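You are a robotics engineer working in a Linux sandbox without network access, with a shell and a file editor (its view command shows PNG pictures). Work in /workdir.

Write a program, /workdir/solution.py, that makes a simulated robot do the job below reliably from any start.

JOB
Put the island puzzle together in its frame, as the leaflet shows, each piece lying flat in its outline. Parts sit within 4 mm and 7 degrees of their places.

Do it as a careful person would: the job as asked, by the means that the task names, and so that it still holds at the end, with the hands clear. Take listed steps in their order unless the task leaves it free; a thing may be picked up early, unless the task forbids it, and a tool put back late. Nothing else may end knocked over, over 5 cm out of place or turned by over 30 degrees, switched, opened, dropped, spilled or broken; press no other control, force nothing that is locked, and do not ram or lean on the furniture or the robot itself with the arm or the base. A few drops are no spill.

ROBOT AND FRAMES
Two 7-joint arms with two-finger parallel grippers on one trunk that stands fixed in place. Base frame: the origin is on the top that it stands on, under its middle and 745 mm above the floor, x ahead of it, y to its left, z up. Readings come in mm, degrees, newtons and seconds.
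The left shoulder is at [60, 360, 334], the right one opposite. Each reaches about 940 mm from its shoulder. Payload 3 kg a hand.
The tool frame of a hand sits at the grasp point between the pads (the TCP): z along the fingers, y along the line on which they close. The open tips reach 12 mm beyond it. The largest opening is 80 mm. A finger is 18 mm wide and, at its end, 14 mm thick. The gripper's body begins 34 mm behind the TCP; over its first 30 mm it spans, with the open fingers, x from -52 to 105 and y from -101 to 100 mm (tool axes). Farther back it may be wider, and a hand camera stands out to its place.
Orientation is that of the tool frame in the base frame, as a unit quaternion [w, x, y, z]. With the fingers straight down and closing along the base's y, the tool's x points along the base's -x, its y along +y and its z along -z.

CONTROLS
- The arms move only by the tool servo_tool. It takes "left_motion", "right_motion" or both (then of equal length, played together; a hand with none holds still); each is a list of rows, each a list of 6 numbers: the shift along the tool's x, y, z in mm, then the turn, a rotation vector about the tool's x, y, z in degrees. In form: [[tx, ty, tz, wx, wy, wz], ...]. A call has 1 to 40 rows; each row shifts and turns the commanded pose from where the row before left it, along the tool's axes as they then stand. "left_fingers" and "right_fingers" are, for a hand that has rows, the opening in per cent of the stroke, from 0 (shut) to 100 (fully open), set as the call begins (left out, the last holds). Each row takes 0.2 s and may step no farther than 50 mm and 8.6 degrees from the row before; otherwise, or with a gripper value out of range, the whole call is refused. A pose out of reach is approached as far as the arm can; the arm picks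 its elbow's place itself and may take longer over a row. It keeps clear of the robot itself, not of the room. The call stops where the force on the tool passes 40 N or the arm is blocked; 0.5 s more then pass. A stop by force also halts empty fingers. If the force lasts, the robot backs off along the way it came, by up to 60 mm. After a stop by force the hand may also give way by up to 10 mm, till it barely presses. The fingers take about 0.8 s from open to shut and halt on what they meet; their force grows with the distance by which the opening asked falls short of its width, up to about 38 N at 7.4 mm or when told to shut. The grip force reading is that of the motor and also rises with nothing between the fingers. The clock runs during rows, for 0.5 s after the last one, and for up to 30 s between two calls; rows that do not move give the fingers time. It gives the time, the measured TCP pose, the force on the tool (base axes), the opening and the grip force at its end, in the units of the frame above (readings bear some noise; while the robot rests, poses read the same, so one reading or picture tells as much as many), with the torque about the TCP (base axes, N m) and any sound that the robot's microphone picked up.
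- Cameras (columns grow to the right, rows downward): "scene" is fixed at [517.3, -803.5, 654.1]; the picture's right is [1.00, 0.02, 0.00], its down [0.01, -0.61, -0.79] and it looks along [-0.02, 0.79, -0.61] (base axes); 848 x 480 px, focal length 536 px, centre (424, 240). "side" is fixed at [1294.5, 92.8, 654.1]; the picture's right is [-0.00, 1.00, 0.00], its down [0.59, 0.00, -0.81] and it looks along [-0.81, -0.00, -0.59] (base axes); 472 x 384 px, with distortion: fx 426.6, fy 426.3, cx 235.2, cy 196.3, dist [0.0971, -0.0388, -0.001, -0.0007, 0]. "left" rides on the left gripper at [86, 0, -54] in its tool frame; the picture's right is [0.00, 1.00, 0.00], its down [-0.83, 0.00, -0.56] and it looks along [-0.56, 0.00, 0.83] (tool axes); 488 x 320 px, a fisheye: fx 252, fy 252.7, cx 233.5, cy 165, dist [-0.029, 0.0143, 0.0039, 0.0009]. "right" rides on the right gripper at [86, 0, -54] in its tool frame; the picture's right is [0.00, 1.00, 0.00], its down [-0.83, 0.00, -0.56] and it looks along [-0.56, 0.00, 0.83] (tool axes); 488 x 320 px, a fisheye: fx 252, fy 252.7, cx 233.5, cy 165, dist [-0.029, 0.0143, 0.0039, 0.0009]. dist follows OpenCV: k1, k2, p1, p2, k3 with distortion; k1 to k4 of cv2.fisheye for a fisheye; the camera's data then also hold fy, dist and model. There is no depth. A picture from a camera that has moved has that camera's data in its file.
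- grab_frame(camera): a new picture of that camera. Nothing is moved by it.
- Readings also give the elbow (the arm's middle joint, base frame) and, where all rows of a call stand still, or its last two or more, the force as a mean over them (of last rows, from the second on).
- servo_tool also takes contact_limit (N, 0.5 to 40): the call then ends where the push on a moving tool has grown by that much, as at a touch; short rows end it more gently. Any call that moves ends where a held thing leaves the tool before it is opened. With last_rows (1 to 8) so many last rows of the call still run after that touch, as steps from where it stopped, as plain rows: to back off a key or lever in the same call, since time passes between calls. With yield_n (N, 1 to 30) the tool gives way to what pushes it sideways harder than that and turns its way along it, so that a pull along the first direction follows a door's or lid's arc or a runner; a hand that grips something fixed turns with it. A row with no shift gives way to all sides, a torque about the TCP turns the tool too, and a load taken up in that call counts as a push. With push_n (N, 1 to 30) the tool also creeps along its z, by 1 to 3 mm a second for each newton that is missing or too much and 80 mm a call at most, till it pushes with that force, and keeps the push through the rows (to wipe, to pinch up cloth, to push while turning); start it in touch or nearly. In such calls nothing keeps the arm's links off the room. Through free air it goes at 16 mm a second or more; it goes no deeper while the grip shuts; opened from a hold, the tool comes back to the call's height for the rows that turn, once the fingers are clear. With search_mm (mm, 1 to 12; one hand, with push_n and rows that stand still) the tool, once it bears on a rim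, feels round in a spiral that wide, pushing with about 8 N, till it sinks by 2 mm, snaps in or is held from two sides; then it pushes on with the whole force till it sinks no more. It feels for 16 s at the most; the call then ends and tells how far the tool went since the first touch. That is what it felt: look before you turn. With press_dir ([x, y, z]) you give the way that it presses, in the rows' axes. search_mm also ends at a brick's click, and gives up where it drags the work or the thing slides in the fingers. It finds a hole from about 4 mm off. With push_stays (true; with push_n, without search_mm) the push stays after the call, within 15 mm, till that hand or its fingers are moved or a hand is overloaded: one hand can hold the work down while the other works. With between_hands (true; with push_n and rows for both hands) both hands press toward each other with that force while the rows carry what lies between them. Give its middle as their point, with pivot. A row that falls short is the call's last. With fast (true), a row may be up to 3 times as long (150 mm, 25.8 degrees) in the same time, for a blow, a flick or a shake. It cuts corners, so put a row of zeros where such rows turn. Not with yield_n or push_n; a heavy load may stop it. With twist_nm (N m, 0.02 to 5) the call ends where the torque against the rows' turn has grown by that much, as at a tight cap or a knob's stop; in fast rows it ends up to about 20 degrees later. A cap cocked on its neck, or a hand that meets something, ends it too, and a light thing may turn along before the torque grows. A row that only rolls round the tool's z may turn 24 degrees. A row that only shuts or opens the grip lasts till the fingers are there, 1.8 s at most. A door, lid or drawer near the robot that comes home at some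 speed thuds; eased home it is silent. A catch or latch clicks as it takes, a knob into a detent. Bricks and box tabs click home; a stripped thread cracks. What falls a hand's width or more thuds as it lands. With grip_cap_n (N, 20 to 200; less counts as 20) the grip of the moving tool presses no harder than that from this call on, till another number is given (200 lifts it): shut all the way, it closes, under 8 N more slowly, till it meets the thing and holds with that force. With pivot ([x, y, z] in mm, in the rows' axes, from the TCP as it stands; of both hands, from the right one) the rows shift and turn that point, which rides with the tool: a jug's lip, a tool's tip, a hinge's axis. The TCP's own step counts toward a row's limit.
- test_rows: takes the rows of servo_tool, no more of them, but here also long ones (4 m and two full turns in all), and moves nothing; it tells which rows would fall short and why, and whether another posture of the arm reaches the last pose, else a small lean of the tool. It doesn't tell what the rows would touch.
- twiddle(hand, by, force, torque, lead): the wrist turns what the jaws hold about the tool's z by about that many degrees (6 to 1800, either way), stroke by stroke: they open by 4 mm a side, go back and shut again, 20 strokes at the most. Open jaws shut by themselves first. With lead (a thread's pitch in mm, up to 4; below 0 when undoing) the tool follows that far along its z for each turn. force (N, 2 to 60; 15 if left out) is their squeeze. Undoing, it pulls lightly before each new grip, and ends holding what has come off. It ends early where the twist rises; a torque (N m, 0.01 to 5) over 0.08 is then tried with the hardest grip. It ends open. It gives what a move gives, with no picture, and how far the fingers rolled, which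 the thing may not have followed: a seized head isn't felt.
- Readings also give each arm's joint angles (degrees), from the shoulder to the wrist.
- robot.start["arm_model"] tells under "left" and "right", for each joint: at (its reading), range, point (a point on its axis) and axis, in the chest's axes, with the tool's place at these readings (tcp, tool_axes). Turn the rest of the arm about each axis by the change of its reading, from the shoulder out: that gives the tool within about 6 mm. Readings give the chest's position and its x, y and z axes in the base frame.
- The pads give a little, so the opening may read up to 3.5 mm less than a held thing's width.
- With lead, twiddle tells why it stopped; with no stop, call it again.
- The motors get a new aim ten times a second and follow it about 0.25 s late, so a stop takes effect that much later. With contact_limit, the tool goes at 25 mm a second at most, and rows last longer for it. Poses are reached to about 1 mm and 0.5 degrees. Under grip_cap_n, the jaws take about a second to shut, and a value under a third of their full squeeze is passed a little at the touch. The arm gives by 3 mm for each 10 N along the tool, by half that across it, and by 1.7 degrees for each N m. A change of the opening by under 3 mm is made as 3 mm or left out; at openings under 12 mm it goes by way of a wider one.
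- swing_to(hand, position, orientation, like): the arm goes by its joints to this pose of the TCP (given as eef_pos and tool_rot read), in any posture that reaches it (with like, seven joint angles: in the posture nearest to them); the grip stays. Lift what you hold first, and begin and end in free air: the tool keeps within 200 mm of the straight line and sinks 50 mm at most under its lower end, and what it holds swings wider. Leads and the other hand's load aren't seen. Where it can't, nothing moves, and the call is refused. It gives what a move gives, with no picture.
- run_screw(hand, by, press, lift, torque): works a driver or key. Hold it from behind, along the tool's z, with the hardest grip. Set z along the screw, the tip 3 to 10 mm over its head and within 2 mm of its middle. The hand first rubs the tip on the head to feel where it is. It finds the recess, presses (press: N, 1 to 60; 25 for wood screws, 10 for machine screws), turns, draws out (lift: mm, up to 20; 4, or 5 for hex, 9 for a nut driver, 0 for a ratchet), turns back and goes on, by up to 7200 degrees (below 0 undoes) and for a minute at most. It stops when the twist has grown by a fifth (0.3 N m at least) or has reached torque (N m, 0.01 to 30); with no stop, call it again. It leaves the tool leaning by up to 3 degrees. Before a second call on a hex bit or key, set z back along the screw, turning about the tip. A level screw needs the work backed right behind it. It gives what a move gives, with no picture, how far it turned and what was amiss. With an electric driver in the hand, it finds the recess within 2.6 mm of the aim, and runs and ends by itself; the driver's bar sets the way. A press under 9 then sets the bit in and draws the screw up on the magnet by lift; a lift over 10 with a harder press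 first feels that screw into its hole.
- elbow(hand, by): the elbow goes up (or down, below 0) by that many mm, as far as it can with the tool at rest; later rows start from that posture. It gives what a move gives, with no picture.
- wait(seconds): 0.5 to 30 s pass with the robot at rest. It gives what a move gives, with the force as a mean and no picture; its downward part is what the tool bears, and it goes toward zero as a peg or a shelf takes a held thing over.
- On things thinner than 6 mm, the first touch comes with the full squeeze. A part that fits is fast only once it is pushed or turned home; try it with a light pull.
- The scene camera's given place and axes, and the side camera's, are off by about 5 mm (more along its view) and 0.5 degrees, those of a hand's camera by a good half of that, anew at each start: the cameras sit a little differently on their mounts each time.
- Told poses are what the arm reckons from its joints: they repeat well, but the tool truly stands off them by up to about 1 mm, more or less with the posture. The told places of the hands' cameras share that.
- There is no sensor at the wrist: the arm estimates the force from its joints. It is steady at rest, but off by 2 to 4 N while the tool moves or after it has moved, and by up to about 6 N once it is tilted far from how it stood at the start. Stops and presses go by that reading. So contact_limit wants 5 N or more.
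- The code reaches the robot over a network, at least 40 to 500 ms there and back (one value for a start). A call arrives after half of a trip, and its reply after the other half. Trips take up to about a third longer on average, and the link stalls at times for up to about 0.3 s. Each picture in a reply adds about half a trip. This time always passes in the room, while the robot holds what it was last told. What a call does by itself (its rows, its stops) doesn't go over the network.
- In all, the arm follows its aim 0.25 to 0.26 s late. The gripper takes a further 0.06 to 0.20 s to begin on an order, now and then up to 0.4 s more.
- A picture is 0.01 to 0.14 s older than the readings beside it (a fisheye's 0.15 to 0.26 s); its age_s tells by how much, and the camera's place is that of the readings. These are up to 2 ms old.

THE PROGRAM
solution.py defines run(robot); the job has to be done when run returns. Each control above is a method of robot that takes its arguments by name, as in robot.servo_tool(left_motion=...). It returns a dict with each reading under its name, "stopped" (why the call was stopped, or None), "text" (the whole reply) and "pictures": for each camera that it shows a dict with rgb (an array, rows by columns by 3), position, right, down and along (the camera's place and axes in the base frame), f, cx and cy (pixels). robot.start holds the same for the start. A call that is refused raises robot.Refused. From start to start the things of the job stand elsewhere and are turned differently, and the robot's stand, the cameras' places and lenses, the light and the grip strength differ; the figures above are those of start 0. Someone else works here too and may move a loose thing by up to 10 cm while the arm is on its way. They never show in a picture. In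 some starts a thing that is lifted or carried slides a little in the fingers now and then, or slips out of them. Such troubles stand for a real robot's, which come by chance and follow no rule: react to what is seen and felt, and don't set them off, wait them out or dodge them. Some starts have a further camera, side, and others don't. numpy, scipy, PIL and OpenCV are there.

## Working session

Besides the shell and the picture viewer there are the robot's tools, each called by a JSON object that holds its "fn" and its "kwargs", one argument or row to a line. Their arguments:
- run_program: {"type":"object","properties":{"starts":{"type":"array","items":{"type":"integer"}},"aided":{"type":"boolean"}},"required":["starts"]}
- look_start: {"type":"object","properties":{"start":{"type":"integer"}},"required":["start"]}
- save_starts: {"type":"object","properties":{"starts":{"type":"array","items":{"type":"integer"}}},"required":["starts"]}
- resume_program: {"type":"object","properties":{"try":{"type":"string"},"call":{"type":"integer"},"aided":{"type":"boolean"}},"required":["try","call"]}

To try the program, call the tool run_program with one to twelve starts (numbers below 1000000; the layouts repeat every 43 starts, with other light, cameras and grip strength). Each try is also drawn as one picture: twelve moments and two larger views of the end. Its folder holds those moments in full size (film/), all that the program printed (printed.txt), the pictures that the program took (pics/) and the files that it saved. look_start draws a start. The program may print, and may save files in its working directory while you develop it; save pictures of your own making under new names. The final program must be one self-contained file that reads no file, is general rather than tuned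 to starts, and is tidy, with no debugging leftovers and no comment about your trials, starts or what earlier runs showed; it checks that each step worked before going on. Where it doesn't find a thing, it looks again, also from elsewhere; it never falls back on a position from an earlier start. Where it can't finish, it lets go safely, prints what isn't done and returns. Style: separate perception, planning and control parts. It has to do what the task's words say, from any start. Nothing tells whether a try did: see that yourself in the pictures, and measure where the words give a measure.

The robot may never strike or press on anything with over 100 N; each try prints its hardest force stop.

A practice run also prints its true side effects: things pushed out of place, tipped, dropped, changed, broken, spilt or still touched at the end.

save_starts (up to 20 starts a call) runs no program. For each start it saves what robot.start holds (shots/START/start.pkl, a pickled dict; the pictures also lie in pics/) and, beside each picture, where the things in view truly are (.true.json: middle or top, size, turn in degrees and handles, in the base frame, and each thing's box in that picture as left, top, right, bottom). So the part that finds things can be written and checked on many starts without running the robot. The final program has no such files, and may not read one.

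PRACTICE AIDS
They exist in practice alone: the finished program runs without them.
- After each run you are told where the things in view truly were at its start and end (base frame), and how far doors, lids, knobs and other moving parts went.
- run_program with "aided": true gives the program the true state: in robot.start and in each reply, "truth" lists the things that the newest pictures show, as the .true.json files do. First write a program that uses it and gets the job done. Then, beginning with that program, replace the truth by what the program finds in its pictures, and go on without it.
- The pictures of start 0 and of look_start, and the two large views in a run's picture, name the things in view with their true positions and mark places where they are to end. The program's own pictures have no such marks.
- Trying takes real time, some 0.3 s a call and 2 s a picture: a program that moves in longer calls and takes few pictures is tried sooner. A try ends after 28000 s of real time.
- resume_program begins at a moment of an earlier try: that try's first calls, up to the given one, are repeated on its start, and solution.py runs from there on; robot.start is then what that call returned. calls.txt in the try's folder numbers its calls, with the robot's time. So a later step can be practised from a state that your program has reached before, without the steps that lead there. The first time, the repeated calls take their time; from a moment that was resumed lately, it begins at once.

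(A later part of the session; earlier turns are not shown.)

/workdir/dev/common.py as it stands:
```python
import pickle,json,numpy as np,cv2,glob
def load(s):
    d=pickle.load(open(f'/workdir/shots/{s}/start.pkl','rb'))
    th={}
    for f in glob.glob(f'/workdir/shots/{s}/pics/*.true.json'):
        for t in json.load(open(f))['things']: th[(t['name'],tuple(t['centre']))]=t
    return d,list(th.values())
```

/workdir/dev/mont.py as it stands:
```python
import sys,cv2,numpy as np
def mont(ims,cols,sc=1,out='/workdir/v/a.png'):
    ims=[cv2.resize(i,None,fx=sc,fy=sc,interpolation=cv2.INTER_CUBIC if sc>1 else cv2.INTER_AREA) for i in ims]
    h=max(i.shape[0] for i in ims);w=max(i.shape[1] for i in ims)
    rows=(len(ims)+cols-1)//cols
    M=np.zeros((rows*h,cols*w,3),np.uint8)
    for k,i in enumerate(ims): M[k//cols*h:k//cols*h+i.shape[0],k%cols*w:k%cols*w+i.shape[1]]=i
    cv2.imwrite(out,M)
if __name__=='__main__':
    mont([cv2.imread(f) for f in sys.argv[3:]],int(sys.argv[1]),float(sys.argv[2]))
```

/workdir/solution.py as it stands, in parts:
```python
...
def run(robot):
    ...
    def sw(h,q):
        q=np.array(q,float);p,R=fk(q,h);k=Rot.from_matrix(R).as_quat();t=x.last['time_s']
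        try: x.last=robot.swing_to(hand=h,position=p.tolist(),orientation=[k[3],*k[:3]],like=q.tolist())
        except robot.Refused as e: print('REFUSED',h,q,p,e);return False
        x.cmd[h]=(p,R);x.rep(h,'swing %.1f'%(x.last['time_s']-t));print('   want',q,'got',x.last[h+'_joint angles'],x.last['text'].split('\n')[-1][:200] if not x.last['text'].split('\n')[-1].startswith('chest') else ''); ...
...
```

```bash
cd /workdir; df -h . | tail -1
mkdir -p src; cat > src/a_head.py <<'E'
"""Put the island puzzle together in its frame.

The outlines are read from the frame's floor, each loose piece is recognised by
its shape, taken by its knob, measured again in the hand and set into its outline.

Parts: geometry, perception, planning, control, and the job that ties them together.
Lengths are in mm, angles in degrees, poses are 4 x 4 matrices.
"""
from dataclasses import dataclass, field
from functools import cached_property, lru_cache
from itertools import combinations, product

import cv2
import numpy as np
from numpy.linalg import inv, norm
from scipy import fft, ndimage
from scipy.optimize import least_squares
from scipy.spatial.transform import Rotation

# The puzzle. The frame's origin is the middle of its floor, a piece's the foot of its knob.
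BOARD_TOP = 9.0
FLOOR_TOP = 14.0
RIM_HEIGHT = 7.0
FRAME_INNER = np.array([120.0, 90.0])    # half sizes
FRAME_OUTER = np.array([138.0, 108.0])
THICKNESS = 7.0
PLAY = 0.6                               # a piece is this much smaller than its outline, all round
PRINT_INSET = 0.85                       # and its print this much
KNOB_HEIGHT = 21.0
KNOB_RADIUS = 7.0

# The leaflet leans back from its foot, whose middle is its origin.
LEAFLET_HALF_WIDTH = 210.0
LEAFLET_SLOPE = np.array([0.0, 136.0, 265.0])

HANDS = ("right", "left")


# ======================================================================================
# Geometry
# ======================================================================================

def turn_z(angle):
    """Rotation matrices about z for an array of angles."""
    c, s = np.cos(np.radians(angle)), np.sin(np.radians(angle))
    o = np.zeros_like(c)
    return np.stack([c, -s, o, s, c, o, o, o, o + 1], -1).reshape(np.shape(c) + (3, 3))


def turn_y(angle):
    """Rotation matrices about y for an array of angles."""
    c, s = np.cos(np.radians(angle)), np.sin(np.radians(angle))
    o = np.zeros_like(c)
    return np.stack([c, o, s, o, o + 1, o, -s, o, c], -1).reshape(np.shape(c) + (3, 3))


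def make_pose(rotation, position):
    pose = np.zeros(np.shape(rotation)[:-2] + (4, 4))
    pose[..., :3, :3], pose[..., :3, 3], pose[..., 3, 3] = rotation, position, 1
    return pose


def flat_pose(x, y, z, yaw=0.0):
    return make_pose(turn_z(yaw), [x, y, z])


def motion(step):
    """The pose for six numbers: a shift and a rotation vector."""
    return make_pose(cv2.Rodrigues(np.radians(np.asarray(step[3:], float)))[0], step[:3])


def step_between(a, b):
    """The six numbers that lead from pose a to pose b, in the axes of a."""
    relative = inv(a) @ b
    return np.r_[relative[:3, 3], Rotation.from_matrix(relative[:3, :3]).as_rotvec(degrees=True)]


def is_near(a, b, distance, angle):
    step = step_between(a, b)
    return norm(step[:3]) < distance and norm(step[3:]) < angle


def transform(pose, points):
    return np.asarray(points) @ pose[:3, :3].T + pose[:3, 3]


def raised(pose, height):
    return flat_pose(0, 0, height) @ pose


def yaw_of(pose):
    return np.degrees(np.arctan2(pose[1, 0] - pose[0, 1], pose[0, 0] + pose[1, 1]))


def tilt_of(pose):
    return np.degrees(np.arccos(np.clip(pose[2, 2], -1, 1)))


def levelled(pose, z):
    return flat_pose(pose[0, 3], pose[1, 3], z, yaw_of(pose))


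def at_height(points, z):
    points = np.asarray(points, float)
    return np.concatenate([points, np.full(points.shape[:-1] + (1,), z)], -1)


def unit(vectors):
    return vectors / (norm(vectors, axis=-1, keepdims=True) + 1e-12)


def grid(middle, half_size, pitch):
    """Points (rows along x, columns along y) that cover a rectangle."""
    axes = [m + np.arange(-h + pitch / 2, h, pitch) for m, h in zip(middle, half_size)]
    return np.stack(np.meshgrid(*axes, indexing="ij"), -1)


def rectangle(half_size):
    return half_size * np.array([[-1, -1], [1, -1], [1, 1], [-1, 1]])


def sides_of(polygon):
    """Outward normals and offsets of the sides of a convex, anticlockwise polygon."""
    normals = unit((np.roll(polygon, -1, 0) - polygon)[:, ::-1] * [1, -1])
    return normals, (normals * polygon).sum(1)


def outside_by(polygon, points):
    """How far points lie outside a convex polygon (below 0 inside)."""
    normals, offsets = sides_of(polygon)
    return (points[..., :2] @ normals.T - offsets).max(-1)


def inset(polygon, by):
    normals, offsets = sides_of(polygon)
    return np.array([np.linalg.solve(normals[[i - 1, i]], offsets[[i - 1, i]] - by)
                     for i in range(len(polygon))])


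def centroid(polygon):
    moments = cv2.moments(polygon.astype(np.float32))
    return np.array([moments["m10"], moments["m01"]]) / moments["m00"]


def distance_to_segment(points, a, b):
    along = np.clip((points - a) @ (b - a) / ((b - a) @ (b - a) + 1e-9), 0, 1)
    return norm(points - a - along[..., None] * (b - a), axis=-1)


E
cat > src/b_perception.py <<'E'
# ======================================================================================
# Perception
# ======================================================================================

FLOOR_COLOUR = np.array([1.0, 0.845, 0.61])    # the frame's floor serves as the white card
WOOD_GREEN = 0.72                              # green over red of bare wood, in that balance
TABLE_MIDDLE, TABLE_HALF = (520.0, 0.0), (480.0, 800.0)


def lookup(image, pixels):
    flat = pixels.reshape(-1, pixels.shape[-2], 2).astype(np.float32)
    values = cv2.remap(image, flat, None, cv2.INTER_LINEAR, borderMode=cv2.BORDER_REPLICATE)
    return values.reshape(pixels.shape[:-1] + image.shape[2:])


class View:
    """A picture with its camera. A hand's view also knows where its fingers are."""

    def __init__(self, picture, correction, gains, tool=None, opening=None):
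        axes = np.column_stack([picture["right"], picture["down"], picture["along"]])
        self.picture, self.gains, self.tool, self.opening = picture, gains, tool, opening
        self.told = make_pose(Rotation.from_matrix(axes).as_matrix(), picture["position"])
        self.pose = self.told @ correction
        self.eye = self.pose[:3, 3]

    @cached_property
    def colour(self):
        return cv2.GaussianBlur((self.picture["rgb"] * self.gains).astype(np.float32), (0, 0), 0.7)

    @cached_property
    def light(self):
        return self.colour.mean(2) + 12

    @cached_property
    def paint(self):
        """Above 0 on the print and the frame, about 0 on wood, below 0 on the red board."""
        return self.colour[..., 1] - WOOD_GREEN * self.colour[..., 0]

    def project(self, points):
        lens = self.picture
        local = (points - self.eye) @ self.pose[:3, :3]
        across = np.hypot(local[..., 0], local[..., 1]) + 1e-9
        if lens.get("model") == "fisheye":
            radius, terms = np.minimum(np.arctan2(across, local[..., 2]), 1.5), lens["dist"]
        else:
            radius = np.minimum(across / np.maximum(local[..., 2], 1.0), 1.5)
            terms = lens.get("dist", ())[:2]
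        radius = radius * (1 + sum(k * radius ** (2 * i + 2) for i, k in enumerate(terms)))
        focal = [lens["f"], lens.get("fy", lens["f"])]
        return local[..., :2] * (radius / across)[..., None] * focal + [lens["cx"], lens["cy"]]

    def sees(self, points):
        """Which points lie in the picture and not behind the hand's own fingers."""
        size = np.array(self.picture["rgb"].shape[1::-1])
        seen = (abs(self.project(points) - size / 2) < size / 2 - 5).all(-1)
        seen &= unit(points - self.eye) @ self.pose[:3, 2] > 0.55
        if self.tool is not None:
            eye, local = transform(inv(self.tool), self.eye), transform(inv(self.tool), points)
            for face in (10.0, -10.0):
                share = (eye[0] - face) / np.maximum(eye[0] - local[..., :1], 1e-3)
                hit = eye + share * (local - eye)
                out, depth = abs(hit[..., 1]) - self.opening / 2, hit[..., 2]
                finger = (depth < 14) & (out > -2) & (out < 18 + np.maximum(-depth - 5, 0))
                seen &= ~((share[..., 0] < 1) & (finger | (depth < -26)))
        return seen

    def sample(self, image, points):
        return lookup(image, self.project(points))

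    def hidden_by(self, polygon, pose, points):
        """Which points lie behind a piece, or too near its rim to be measured."""
        eye, local = transform(inv(pose), self.eye), transform(inv(pose), points)
        hidden = np.zeros(points.shape[:-1], bool)
        for level in (0.0, -THICKNESS):
            share = (eye[2] - level) / (eye[2] - local[..., 2:])
            hidden |= outside_by(polygon, eye + share * (local - eye)) < 2.0
        return hidden


def merged(views, points, feature):
    """The mean of feature(view) at points over the views that see them, else 0."""
    total, count = 0.0, 0
    for view in views:
        seen = view.sees(points)
        total, count = total + seen * view.sample(feature(view), points), count + seen
    return total / np.maximum(count, 1)


# ---- Fitting known edges to a picture ------------------------------------------------

@dataclass
class Edges:
    """Points on level edges: dark lines, or borders where paint ends along the normal."""
    points: np.ndarray
    normals: np.ndarray
    is_line: np.ndarray

    @staticmethod
    def along(a, b, z, is_line=False):
        length = norm(b - a)
        free = min(2.5 if is_line else 1.5, length / 3)
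        share = np.linspace(free, length - free, max(int(length / 2.2), 2)) / length
        normal = np.r_[(b - a)[::-1] * [1, -1] / length, 0]
        return Edges(at_height(a + share[:, None] * (b - a), z), np.tile(normal, (len(share), 1)),
                     np.full(len(share), is_line))

    @staticmethod
    def around(polygon, z=0.0):
        return Edges.join([Edges.along(a, b, z) for a, b in zip(polygon, np.roll(polygon, -1, 0))])

    @staticmethod
    def join(parts):
        return Edges(np.concatenate([part.points for part in parts]),
                     np.concatenate([part.normals for part in parts]),
                     np.concatenate([part.is_line for part in parts]))

    def only(self, chosen):
        return Edges(self.points[chosen], self.normals[chosen], self.is_line[chosen])

    def at(self, pose):
        return Edges(transform(pose, self.points), self.normals @ pose[:3, :3].T, self.is_line)


@dataclass
class Fit:
    pose: np.ndarray
    support: float = 0.0    # share of the visible edge points that the picture bears out
    seen: float = 0.0       # share of the edge points that are visible


def trace(view, edges, pose, reach):
    """Seek each edge point across its edge, up to reach pixels from where pose puts it.

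    Gives the expected pixels, the directions of the search, the offsets found (NaN
    where there is no edge) and the pixels to a mm.
    """
    points = transform(pose, edges.points)
    tangents = edges.normals[:, [1, 0, 2]] * [-1, 1, 0] @ pose[:3, :3].T
    pixels, ahead, beside = view.project(
        np.stack([points, points + tangents, points + edges.normals @ pose[:3, :3].T]))
    along = unit(ahead - pixels)
    across = along[:, ::-1] * [1, -1]
    scale = ((beside - pixels) * across).sum(1)
    across *= np.sign(scale)[:, None]

    steps = np.arange(-reach - 3, reach + 3.1, 0.5)
    strips = pixels[:, None] + across[:, None] * steps[:, None]
    strips = strips + np.array([-1.2, 0, 1.2])[:, None, None, None] * along[:, None]
    light, paint = lookup(view.light, strips).mean(0), lookup(view.paint, strips).mean(0)
    before, middle, after = light[:, :-10], light[:, 5:-5], light[:, 10:]
    line = (before + after) / 2 - middle
    is_line = edges.is_line[:, None]
    response = np.where(is_line, line, paint[:, 3:-7] - paint[:, 7:-3])
    strength = (response - is_line * abs(before - after) / 2) / before

    low, peak, high = response[:, :-2], response[:, 1:-1], response[:, 2:]
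    steps, strength = steps[6:-6], strength[:, 1:-1]
    merit = (peak > low) * (peak >= high) * (strength > 0.055) * np.minimum(strength, 0.2)
    best = np.arange(len(points)), (merit * np.exp(-(steps / reach) ** 2)).argmax(1)
    bend = np.minimum(low[best] - 2 * peak[best] + high[best], -1e-6)
    offsets = steps[best[1]] + 0.25 * (low[best] - high[best]) / bend
    return pixels, across, np.where(merit[best] > 0, offsets, np.nan), abs(scale)


def fit_edges(view, edges, guess, doubt, reaches=(8, 5, 3, 2, 2)):
    """Fit a thing's pose to its edges. Doubt is how far off each of guess's six numbers may be."""
    step, stiffness = np.zeros(6), np.diag(1 / np.asarray(doubt, float) ** 2)
    for reach in reaches:
        pose = guess @ motion(step)
        visible = edges.only(view.sees(transform(pose, edges.points)))
        if len(visible.points) < 12:
            return Fit(guess)
        pixels, across, offsets, _ = trace(view, visible, pose, reach)
        nudged = view.project(np.stack([transform(guess @ motion(step + nudge), visible.points)
                                        for nudge in np.eye(6) * 0.01]))
        found = ~np.isnan(offsets)
        slopes, offsets = (((nudged - pixels) * across).sum(-1).T / 0.01)[found], offsets[found]
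        change = np.zeros(6)
        for spread in np.geomspace(reach / 2, reach / 5, 5):
            weights = 2 / (1 + ((offsets - slopes @ change) / (1.5 * spread)) ** 2) ** 2
            change = np.linalg.solve(slopes.T * weights @ slopes + stiffness,
                                     slopes.T * weights @ offsets - stiffness @ step)
        step += change
    support = np.exp(-((offsets - slopes @ change) / 0.8) ** 2).sum() / len(found)
    return Fit(guess @ motion(step), support, len(found) / len(edges.points))


# ---- The frame, the leaflet and the board --------------------------------------------

def blueness(view):
    return np.clip(((view.colour[..., 2] - view.colour[..., 0]) / view.light + 0.05) / 0.2, 0, 1)


def redness(view):
    red, green, blue = np.moveaxis(view.colour, -1, 0)
    return np.clip(np.minimum(red - 2 * green + blue, red - green) / view.light / 0.2 - 1, 0, 1)


def yellowness(view):
    least = np.minimum(view.colour[..., 0], view.colour[..., 1])
    return np.clip((least - view.colour[..., 2]) / view.light / 0.15, 0, 1)


def whiteness(view):
    least, most = view.colour.min(2), view.colour.max(2)
    return np.clip((least / (most + 1) - 0.6) / 0.15, 0, 1) * np.clip((least - 50) / 40, 0, 1)


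def find_frame(views):
    """Where a blue ring of the frame's size surrounds a yellowish floor, roughly, or None."""
    pitch = 4.0
    table = at_height(grid(TABLE_MIDDLE, TABLE_HALF, pitch), FLOOR_TOP + RIM_HEIGHT / 2)
    blue, yellow = merged(views, table, blueness), merged(views, table, yellowness)
    patch = grid((0, 0), (202, 202), pitch)
    best_score, best = 0.7, None
    for yaw in np.arange(-45.0, 135.0, 3.0):
        out = outside_by(rectangle(FRAME_INNER), patch @ turn_z(yaw)[:2, :2])
        ring, floor, beyond = (out > 0) & (out < 18), (out > -20) & (out < 0), abs(out - 28) < 8
        score = cv2.filter2D(blue, -1, ring / ring.sum() - beyond / beyond.sum())
        score += cv2.filter2D(yellow, -1, floor / floor.sum() - ring / ring.sum())
        if score.max() > best_score:
            x, y, _ = table.reshape(-1, 3)[score.argmax()]
            best_score, best = score.max(), flat_pose(x, y, FLOOR_TOP, yaw)
    return best


def find_leaflet(views, frame):
    """Where a white sheet of the leaflet's size stands facing the frame, or None."""
    share = np.linspace(0.04, 0.96, 10)[:, None]
    right, up = np.array([1.0, 0, 0]), unit(LEAFLET_SLOPE)
    foot, side = (2 * share - 1) * LEAFLET_HALF_WIDTH * right, share * LEAFLET_SLOPE
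    rim = np.concatenate([foot, foot + LEAFLET_SLOPE, side - LEAFLET_HALF_WIDTH * right,
                          side + LEAFLET_HALF_WIDTH * right])
    outward = np.repeat([-up, up, -right, right], len(share), 0)
    images = [whiteness(view) for view in views]

    def best_of(places, yaw, band):
        probes = np.stack([rim - band * outward, rim + band * outward]) @ turn_z(yaw).T
        probes = probes[:, None] + at_height(places, 0.0)[:, None]
        total, count = 0.0, 0.5 * len(rim)
        for view, image in zip(views, images):
            seen, (inner, outer) = view.sees(probes).all(0), view.sample(image, probes)
            total, count = total + (seen * inner * (1.2 - outer)).sum(1), count + seen.sum(1)
        score = total / count
        return score.max(), tuple(places[score.argmax()]), yaw

    behind = grid((0, 260), (240, 150), 14.0).reshape(-1, 2)
    score, place, yaw = max(best_of(frame[:2, 3] + behind @ turn_z(yaw)[:2, :2].T, yaw, 14.0)
                            for yaw in np.arange(0.0, 360.0, 5.0))
    places = grid(place, (24, 24), 4.0).reshape(-1, 2)
    _, place, yaw = max(best_of(places, yaw + turn, 8.0) for turn in np.arange(-6.0, 6.1, 1.5))
    return flat_pose(*place, 0.0, yaw) if score > 0.45 else None


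def find_board(views):
    """The red board's outline as far as it is seen, or None."""
    table = grid(TABLE_MIDDLE, TABLE_HALF, 4.0)
    red = ndimage.binary_opening(merged(views, at_height(table, BOARD_TOP), redness) > 0.6,
                                 iterations=2)
    parts, count = ndimage.label(ndimage.binary_dilation(red, iterations=8))
    if not count:
        return None
    board = table[red & (parts == np.bincount(parts[red]).argmax())].astype(np.float32)
    return cv2.convexHull(board, clockwise=False)[:, 0].astype(float)


def colour_gains(view, frame):
    """The gains that give the frame's empty floor its proper colour in this camera."""
    floor = transform(frame, at_height(grid((0, 0), FRAME_INNER - 20, 8.0), 0.0))
    seen = view.sees(floor) & (view.sample(yellowness(view), floor) > 0.7)
    if seen.mean() < 0.3:
        return view.gains
    colours = view.sample(view.colour, floor)[seen]
    gains = view.gains * FLOOR_COLOUR / np.median(colours / colours[:, 1:2], 0)
    return gains / gains[1]


def rim_edges(view, frame):
    """The rim's outer edges, but for those whose wall faces the camera and blurs them."""
    rim = Edges.around(rectangle(FRAME_OUTER), RIM_HEIGHT)
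    eye = transform(inv(frame), view.eye)
    return rim.only(((rim.points - eye) * rim.normals).sum(1) > 5)


def calibrate(sightings, guess):
    """A hand camera's mounting error and the frame's pose, from (view, frame pose) pairs.

    Also gives how far the views then still disagree.
    """
    corners = at_height(rectangle(FRAME_INNER), 0.0)
    seen = [transform(inv(view.pose) @ frame, corners) for view, frame in sightings]

    def errors(x):
        true = transform(flat_pose(x[6], x[7], FLOOR_TOP, x[8]), corners)
        return np.ravel([transform(view.told @ motion(x[:6]), points) - true
                         for (view, _), points in zip(sightings, seen)])

    doubt = np.array([4, 4, 4, 0.5, 0.5, 0.5])
    x = least_squares(lambda x: np.r_[errors(x), x[:6] / doubt],
                      np.r_[np.zeros(6), guess[:2, 3], yaw_of(guess)], loss="soft_l1").x
    return motion(x[:6]), flat_pose(x[6], x[7], FLOOR_TOP, x[8]), errors(x).std()


# ---- The outlines --------------------------------------------------------------------

class Puzzle:
    """The outlines on the frame's floor and the shapes of the pieces that go in them.

    Areas are numbered from 0, the four walls from -1 down. Corners maps each three
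    areas that meet to the place where they do.
    """

    def __init__(self, corners):
        self.corners = corners
        self.borders = {tuple(sorted(set(a) & set(b))): (a, b) for a, b in combinations(corners, 2)
                        if len(set(a) & set(b)) == 2}
        self.pieces = range(max(map(max, corners)) + 1)
        self.middles, self.shapes, self.prints = [], [], []
        for piece in self.pieces:
            outline = np.array([place for areas, place in corners.items() if piece in areas])
            spokes = outline - outline.mean(0)
            outline = outline[np.argsort(np.arctan2(spokes[:, 1], spokes[:, 0]))]
            middle = centroid(outline)
            self.middles.append(middle)
            self.shapes.append(inset(outline - middle, PLAY))
            self.prints.append(Edges.around(inset(outline - middle, PRINT_INSET)))

    def ends(self, border):
        return np.array([self.corners[corner] for corner in self.borders[border]])

    def line(self, border):
        return Edges.along(*self.ends(border), 0.0, is_line=True)

    def seat(self, piece, offset=(0.0, 0.0, 0.0)):
        """A piece's pose in the frame when it lies off its place by offset (x, y, yaw)."""
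        return flat_pose(*(self.middles[piece] + offset[:2]), THICKNESS, offset[2])

    def offset(self, piece, pose):
        return np.r_[pose[:2, 3] - self.middles[piece], yaw_of(pose)]


def floor_areas(view, frame, pitch):
    """A map of the areas between the floor's lines with the walls round it, or None."""
    floor = transform(frame, at_height(grid((0, 0), FRAME_INNER, pitch), 0.0))
    light = np.log(view.sample(view.light, floor))
    disc = cv2.getStructuringElement(cv2.MORPH_ELLIPSE, (int(7 / pitch) | 1,) * 2)
    darkness = cv2.morphologyEx(light, cv2.MORPH_BLACKHAT, disc)
    lines, _ = ndimage.label(darkness > 0.4 * np.percentile(darkness, 98.5))
    lines = (lines > 0) & (np.bincount(lines.ravel())[lines] * pitch ** 2 > 25)
    free = np.pad(~lines & view.sees(floor), 1)
    cores, count = ndimage.label(ndimage.distance_transform_edt(free)[1:-1, 1:-1] * pitch > 5)
    if count < 2:
        return None
    nearest = ndimage.distance_transform_edt(cores == 0, return_indices=True)[1]
    areas = np.pad(cores[tuple(nearest)] - 1, 1)
    areas[:, 0], areas[:, -1], areas[0], areas[-1] = -1, -2, -3, -4
    for area in range(count):
        cells = np.argwhere(areas == area).astype(np.int32)
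        convex = len(cells) > 0.97 * cv2.contourArea(cv2.convexHull(cells))
        if not convex or len(cells) * pitch ** 2 < 600:
            return None
    return areas


def refine_outlines(puzzle, sightings):
    """Move the corners to where the lines run in (view, frame pose) pairs."""
    column = {corner: 2 * i for i, corner in enumerate(puzzle.corners)}
    places = np.ravel(list(puzzle.corners.values()))
    rows, values = [np.eye(len(places)) * 0.2], [np.zeros(len(places))]
    for border, (a, b) in puzzle.borders.items():
        if min(border) < 0:
            continue
        line, ends = puzzle.line(border), puzzle.ends(border)
        share = norm(line.points[:, :2] - ends[0], axis=1, keepdims=True) / norm(ends[1] - ends[0])
        slopes = np.zeros((len(share), len(places)))
        slopes[:, column[a]:column[a] + 2] = line.normals[:, :2] * (1 - share)
        slopes[:, column[b]:column[b] + 2] = line.normals[:, :2] * share
        for view, frame in sightings:
            _, _, offsets, scale = trace(view, line, frame, 3)
            found = ~np.isnan(offsets) & view.sees(transform(frame, line.points))
            rows.append((slopes * scale[:, None])[found])
            values.append(offsets[found])
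    rows, values = np.concatenate(rows), np.concatenate(values)
    free = abs(places) < np.tile(FRAME_INNER, len(column)) - 0.01
    weights = np.ones(len(values))
    for _ in range(4):
        change = np.linalg.lstsq(rows[:, free] * weights[:, None], values * weights, rcond=None)[0]
        weights = 1 / np.hypot(1, (rows[:, free] @ change - values) / 0.3)
    places[free] += change
    return Puzzle(dict(zip(puzzle.corners, places.reshape(-1, 2))))


def read_outlines(view, frame):
    """The puzzle as a view of the whole empty frame shows it, or None."""
    pitch = 0.5
    areas = floor_areas(view, frame, pitch)
    if areas is None:
        return None
    blocks = np.sort([areas[:-1, :-1], areas[1:, :-1], areas[:-1, 1:], areas[1:, 1:]], 0)
    corners = {}
    for i, j in np.argwhere((np.diff(blocks, axis=0) > 0).sum(0) >= 2):
        corners[tuple(np.unique(blocks[:, i, j]).tolist())] = np.array([i, j]) * pitch - FRAME_INNER
    if len(corners) != 2 * (areas.max() + 1) + 2:    # Euler's count where three areas meet at each
        return None
    puzzle = Puzzle(corners)
    for _ in range(2):
        puzzle = refine_outlines(puzzle, [(view, frame)])
    return puzzle


def fit_frame(view, guess, doubt, reaches, puzzle=None, placed=(), held=None):
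    """Fit the frame by its rim, its uncovered lines and the pieces placed in it.

    Placed maps pieces to their offsets; held is a piece in the hand with its pose.
    """
    parts = [rim_edges(view, guess)]
    for border in puzzle.borders if puzzle else ():
        if min(border) >= 0 and not set(border) & set(placed):
            parts.append(puzzle.line(border))
    parts += [puzzle.prints[piece].at(puzzle.seat(piece, placed[piece])) for piece in placed]
    edges = Edges.join(parts)
    points = transform(guess, edges.points)
    hidden = np.zeros(len(points), bool)
    for piece in placed:
        pose = guess @ puzzle.seat(piece, placed[piece])
        hidden |= edges.is_line & view.hidden_by(puzzle.shapes[piece], pose, points)
    if held:
        hidden |= view.hidden_by(puzzle.shapes[held[0]], held[1], points)
    return fit_edges(view, edges.only(~hidden), guess, doubt, reaches)


# ---- The pieces ----------------------------------------------------------------------

class PieceFinder:
    """Finds loose pieces by their print and tells them apart by their shapes."""

    PITCH, HALF = 1.5, 72.0
    YAWS = np.arange(0.0, 360.0, 5.0)
    LEVEL = BOARD_TOP + THICKNESS

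    def __init__(self, puzzle):
        self.puzzle = puzzle
        patch = grid((0, 0), (self.HALF, self.HALF), self.PITCH) - self.PITCH / 2
        stencils = []
        for shape, yaw in product(puzzle.shapes, self.YAWS):
            out = outside_by(shape, patch @ turn_z(yaw)[:2, :2])
            stencil = -np.tanh(out / 1.5) * np.exp(-(out / np.where(out < 0, 12, 7)) ** 2)
            stencils.append(fft.ifftshift(stencil / abs(stencil).sum()).astype(np.float32))
        spectra = np.conj(fft.rfft2(np.array(stencils)))
        self.spectra = spectra.reshape((len(puzzle.shapes), -1) + spectra.shape[1:])

    def print_map(self, view, places, frame, placed):
        """From 1 where places show a loose piece's print to -1 where not; 0 if that is unknown."""
        points = at_height(places, self.LEVEL)
        local = transform(inv(frame), points)
        on_frame = outside_by(rectangle(FRAME_OUTER), local) < 4
        known = view.sees(points) & ~(on_frame & (outside_by(rectangle(FRAME_INNER), local) > -4))
        for piece in placed:
            known &= outside_by(self.puzzle.shapes[piece] + self.puzzle.middles[piece], local) > 4
        paint = view.sample(view.paint / view.light, points)
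        return known * np.clip((paint - np.where(on_frame, 0.24, 0.09)) / 0.05, -1, 1)

    def spots(self, view, frame, placed):
        """Places where a view shows a patch of sea or meadow of about a piece's size."""
        pitch = 3.0
        table = grid(TABLE_MIDDLE, TABLE_HALF, pitch)
        red, green, blue = np.moveaxis(view.colour, -1, 0)
        vivid = view.sample((np.maximum(green, blue) - red) / view.light, at_height(table, self.LEVEL))
        patches = (self.print_map(view, table, frame, placed) > 0) & (vivid > 0.2)
        parts, _ = ndimage.label(ndimage.binary_opening(patches))
        patches = (parts > 0) & (np.bincount(parts.ravel())[parts] * pitch ** 2 < 12000)
        density = ndimage.gaussian_filter(patches.astype(float), 18 / pitch)
        peaks = (density == ndimage.maximum_filter(density, int(50 / pitch))) & (density > 0.14)
        return list(table[peaks])

    def recognise(self, view, spot, pieces, frame, placed):
        """The fits (piece, Fit) of the likeliest of pieces near a spot, the best first."""
        places = grid(spot, (self.HALF, self.HALF), self.PITCH)
        spectrum = fft.rfft2(self.print_map(view, places, frame, placed).astype(np.float32))
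        near = norm(places - spot, axis=-1) < 28
        guesses = []
        for piece in pieces:
            scores = fft.irfft2(self.spectra[piece] * spectrum)[:, near]
            best = scores.max(1)
            for i in np.flatnonzero(best == ndimage.maximum_filter1d(best, 7, mode="wrap")):
                x, y = places[near][scores[i].argmax()]
                guesses.append((best[i], piece, flat_pose(x, y, self.LEVEL, self.YAWS[i])))
        guesses.sort(key=lambda guess: -guess[0])
        fits = [(piece, self.fit_loose(view, piece, pose)) for _, piece, pose in guesses[:10]]
        return sorted(fits, key=lambda fit: -fit[1].support)

    def fit_loose(self, view, piece, guess):
        return fit_edges(view, self.puzzle.prints[piece], guess, (10, 10, 6, 8, 8, 15),
                         (8, 6, 4, 3, 2, 2))


E
cat > dev/build.sh <<'E'
cd /workdir; cat src/[a-e]_*.py > dev/sol.py; cp dev/sol.py solution.py; [ -n "$1" ] && cat dev/$1.py >> solution.py; true
E
cat > dev/t4.py <<'E'
from sol import *
from common import *
from mont import mont
import time
np.set_printoptions(suppress=True,precision=2,linewidth=170)
for s in range(33):
    d,th=load(s);t=time.time()
    V=[View(p,np.eye(4),np.ones(3)) for k,p in d['pictures'].items() if k in('scene','side')]
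    F=find_frame(V);t1=time.time();T=[x for x in th if x['name']=='puzzle frame'][0]
    if F is None: print(s,'none');continue
    g=[colour_gains(v,F) for v in V];V=[View(v.picture,np.eye(4),k) for v,k in zip(V,g)]
    L=find_leaflet(V,F);TL=[x for x in th if 'leaflet' in x['name']]
    e=None
    if L is not None: e=np.r_[transform(inv(F)@L,[0,96,0])[:2],yaw_of(inv(F)@L)].round()
    if TL and L is not None: e=(e,(transform(L,[0,96,0])-TL[0]['centre'])[:2].round(),float(round(yaw_of(L)-TL[0]['yaw'])))
    B=find_board(V)
    print(s,F[:2,3]-T['centre'][:2],round(yaw_of(F)-T['yaw']),g[0],e,np.ptp(transform(inv(F),at_height(B,0)),axis=0)[:2].round(),round(outside_by(B,F[:2,3])),round(t1-t,1),round(time.time()-t1,1))
E
sh dev/build.sh; cd dev; export OMP_NUM_THREADS=1 OPENBLAS_NUM_THREADS=1; python3 t4.py | sed 's/array//g'
```

```text
/dev/vda        252G  1.6G   80G   2% /
0 [4. 6.] 0 [1.03 1.   0.97] (([ 18., 286.,   5.]), ([-1.,  6.]), 0.0) [834. 308.] -126 0.6 1.3
1 [-8.  8.] 0 [1.01 1.   0.97] [ 85. 275.  -3.] [836. 308.] -123 0.6 1.4
2 [1. 3.] 0 [1.09 1.   0.94] (([117., 299.,  -8.]), ([-1.,  8.]), 4.0) [345. 291.] 104 0.5 1.3
3 [-10.  -2.] 0 [1.07 1.   0.92] [-16. 318.  15.] [832. 308.] -126 0.6 1.2
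4 [-7. 10.] 0 [1.02 1.   0.96] (([-63., 326., -13.]), ([-13.,  17.]), -2.0) [795. 308.] -62 0.6 1.3
5 [-18. -22.] 0 [1.04 1.   0.98] [129. 266.  -7.] [816. 308.] -124 0.5 1.3
6 [13. 14.] 0 [1.   1.   0.96] (([ 28., 301., -10.]), ([-18.,  -3.]), 0.0) [792. 300.] -124 0.6 1.2
7 [-6. -2.] 0 [1.01 1.   0.95] [-25. 306.   7.] [840. 308.] -128 0.6 1.2
8 [-19.   2.] 0 [0.97 1.   0.98] (([ 56., 302.,  -3.]), ([-21.,   7.]), 0.0) [834. 305.] -124 0.5 1.2
9 [-2.  6.] 0 [1.07 1.   0.98] [  4. 290.   5.] [836. 308.] -124 0.5 1.2
10 [  1. -14.] 0 [1.03 1.   0.99] (([-10., 338.,  -6.]), ([ -2., -11.]), 0.0) [837. 311.] -127 0.6 1.2
11 [ -6. -10.] 0 [1.07 1.   0.92] [  7. 328.  18.] [832. 308.] -127 0.5 1.2
12 [ 2. -2.] 0 [1.04 1.   0.92] (([ 70., 328.,  -8.]), ([-7., -1.]), 0.0) [837. 303.] -126 0.5 1.2
13 [17. -6.] 0 [1.19 1.   0.91] [-104.  297.    0.] [436. 291.] 53 0.5 1.3
14 [-6.  2.] 0 [1.03 1.   0.98] [  5. 301.   5.] [836. 304.] -124 0.5 1.2
15 [ 14. -10.] 0 [1.05 1.   0.93] (([-23., 326., -18.]), ([ 8., -9.]), -2.0) [824. 288.] -128 0.5 1.3
16 [ 0. -2.] 0 [0.98 1.   0.99] (([-71., 327.,  -2.]), ([-11.,  -4.]), 2.0) [834. 297.] -119 0.6 1.3
17 [-10.  -6.] 0 [1.1 1.  1. ] (([ 13., 314.,   7.]), ([-13.,  -6.]), 0.0) [840. 308.] -124 0.6 1.3
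18 [-2. -6.] 0 [1.08 1.   0.93] [-87. 318.  -5.] [836. 308.] -127 0.6 1.3
19 [-3. -6.] 0 [1.07 1.   0.9 ] (([-46., 332.,   4.]), ([-11.,  -6.]), -2.0) [829. 308.] -127 0.6 1.3
20 [-10.  10.] 0 [1.03 1.   0.95] (([ 50., 305.,  -2.]), ([-22.,   3.]), 0.0) [804. 284.] -99 0.6 1.3
21 [-2.  6.] 0 [1. 1. 1.] [ 48. 323.   3.] [828. 296.] -119 0.6 1.3
22 [ 2. -6.] 0 [1.04 1.   0.93] [ 38. 331.   5.] [832. 308.] -127 0.6 1.3
23 [-6. -2.] 0 [1.01 1.   0.97] [ 13. 301.   5.] [836. 308.] -128 0.6 1.3
24 [-7. -6.] 0 [0.95 1.   0.99] (([ 11., 333.,   0.]), ([-7.,  2.]), 0.0) [834. 303.] -127 0.6 1.3
25 [ 10. -14.] 0 [1.   1.   0.97] [ 46. 306.  -3.] [836. 300.] -126 0.6 1.3
26 [0. 2.] 0 [1.03 1.   0.98] (([-98., 319.,  -5.]), ([-19.,   3.]), -1.0) [829. 300.] -77 0.6 1.3
27 [  8. -11.] 0 [1.04 1.   0.93] (([122., 332.,  -8.]), ([-15.,   9.]), 2.0) [404. 283.] 72 0.6 1.3
28 [-6. -6.] 0 [1.05 1.   0.97] [  2. 323. -15.] [836. 308.] -127 0.6 1.3
29 [ 0. -4.] 0 [1.01 1.   0.97] [ 94. 266.  -3.] [768. 220.] 533 0.6 1.3
30 [ 9. -6.] 0 [1.05 1.   0.87] (([-42., 335.,  -6.]), ([ 5., -0.]), 0.0) [826. 303.] -123 0.6 1.3
31 [ -2. -14.] 0 [1.03 1.   0.95] (([ 13., 279.,   3.]), ([-15., -16.]), 0.0) [832. 296.] -113 0.6 1.3
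32 [-8. -6.] 0 [1.03 1.   0.96] (([  8., 280.,  -3.]), ([-18.,  -8.]), -2.0) [817. 305.] -124 0.6 1.3
```

```bash
cd /workdir; python3 - <<'E'
s=open('src/b_perception.py').read()
a=s.index('def find_board');b=s.index('def colour_gains')
s=s[:a]+'''def find_board(views, frame):
    """The outline of the red board round the frame, as far as it is seen."""
    table = at_height(grid(TABLE_MIDDLE, TABLE_HALF, 4.0), BOARD_TOP)
    red = ndimage.binary_opening(merged(views, table, redness) > 0.6, iterations=2)
    under = outside_by(rectangle(FRAME_OUTER), transform(inv(frame), table)) < 15
    parts, _ = ndimage.label(red | under)
    board = table[parts == parts[under].max()][:, :2].astype(np.float32)
    return cv2.convexHull(board, clockwise=False)[:, 0].astype(float)


'''+s[b:]
open('src/b_perception.py','w').write(s)
E
cat > dev/draw.py <<'E'
from sol import *
def draw(view,items,sc=3,crop=None):
    im=cv2.resize(view.picture['rgb'][...,::-1],None,fx=sc,fy=sc,interpolation=cv2.INTER_CUBIC)
    for pts,col in items:
        for p in view.project(pts): cv2.circle(im,tuple((((p+.5)*sc-.5)*8).round().astype(int).tolist()),6,col,-1,cv2.LINE_AA,3)
    if crop is not None:
        c=(view.project(crop[0])*sc).astype(int);r=crop[1]*sc;im=np.pad(im,((r,r),(r,r),(0,0)))[c[1]:c[1]+2*r,c[0]:c[0]+2*r]
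    return im
def piece_pts(pz,i,T,col=(0,255,255)):
    a=np.radians(np.arange(0,360,30));c=np.c_[np.cos(a),np.sin(a)]*6.5
    return [(transform(T,pz.prints[i].points),col),(transform(T,at_height(pz.shapes[i],-THICKNESS)),(0,255,0)),(transform(T,at_height(c,KNOB_HEIGHT)),(255,255,255)),(transform(T,at_height(c,0)),(255,0,255))]
E
cat > dev/t5.py <<'E'
from draw import *
from mont import mont
import time,pickle
np.set_printoptions(suppress=True,precision=2,linewidth=170)
L=pickle.load(open('../runs/003_start3/log.pkl','rb'))
C=[r['pictures'][c] for t,c,r in L];truth=[t for t in L[0][2]['truth'] if 'piece' in t['name']]
M=make_pose(np.array([[0,1,0],[-.827,0,-.562],[-.562,0,.827]]).T,[87.8,.5,-53.9])
def V(i,X=np.eye(4),g=np.ones(3),op=80):
    v=View(C[i],X,g);v.tool=v.told@inv(M);v.opening=op;return v
v=V(1);F=find_frame([v]);print(F[:3,3],yaw_of(F));g=colour_gains(v,F);print(g);v=V(1,g=g)
f=fit_frame(v,F,(10,10,6,1,1,5),(12,8,4,2,2));print(f.pose[:3,3],f.support,f.seen)
pz=read_outlines(v,f.pose);print(len(pz.pieces))
S=[]
for i in (1,2,3,4,5,6):
    v=V(i,g=g);guess=f.pose
    if S: X,F,e=calibrate(S,F);v=V(i,X,g);guess=F
    k=fit_frame(v,guess,(5,5,5,1,1,1),(10,6,3,2,2),pz);S.append((v,k.pose));print(i,step_between(guess,k.pose),k.support,k.seen)
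X,F,e=calibrate(S,F);print(step_between(np.eye(4),X),F[:3,3],yaw_of(F),e)
p2=refine_outlines(pz,S);print(abs(np.array(list(p2.corners.values()))-list(pz.corners.values())).max());pz=p2
print(sorted(tuple(np.ptp(s,axis=0).round(1).tolist()) for s in pz.shapes))
pickle.dump(pz.corners,open('corners.pkl','wb'))
t=time.time();PF=PieceFinder(pz);print(time.time()-t)
ims=[]
for i in (1,7,8):
    v=V(i,X,g);it=[]
    for sp in PF.spots(v,F,{}):
        t=time.time();r=PF.recognise(v,sp,pz.pieces,F,{});p,k=r[0]
        c=transform(k.pose,np.r_[(pz.shapes[p].min(0)+pz.shapes[p].max(0))/2,7]);T=min(truth,key=lambda t:norm(t['centre']-c))
        print(i,sp,[(p,round(float(k.support),2)) for p,k in r[:3]],round(k.seen,2),c-T['centre'],round(yaw_of(k.pose)-T['yaw'],1),round(tilt_of(k.pose),1),round(time.time()-t,2))
        it+=piece_pts(pz,p,k.pose)
        if i==8 and norm(sp-[561,-221])<30: held=(p,inv(V(10).tool)@k.pose)
    ims.append(draw(v,it))
ims=[ims[1][:700]]
for i in (10,11,14):
    v=V(i,X,g,12.6);k=fit_edges(v,pz.prints[held[0]],v.tool@held[1],(3,3,3,3,3,5));print(step_between(v.tool@held[1],k.pose),(inv(v.tool)@k.pose)[:3,3],k.support,k.seen)
ims.append(draw(v,piece_pts(pz,held[0],k.pose))[450:])
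cv2.imwrite('../v/a.png',np.vstack(ims))
E
sh dev/build.sh; cd dev; export OMP_NUM_THREADS=1 OPENBLAS_NUM_THREADS=1; python3 t5.py
```

```text
[538. -18.  14.] 90.0
[1.   1.   0.97]
[539.73 -17.56  18.95] 0.9589799600088111 0.7914798206278026Traceback (most recent call last):
  File "/workdir/dev/t5.py", line 12, in <module>
    pz=read_outlines(v,f.pose);print(len(pz.pieces))
                                         ^^^^^^^^^
AttributeError: 'NoneType' object has no attribute 'pieces'
```

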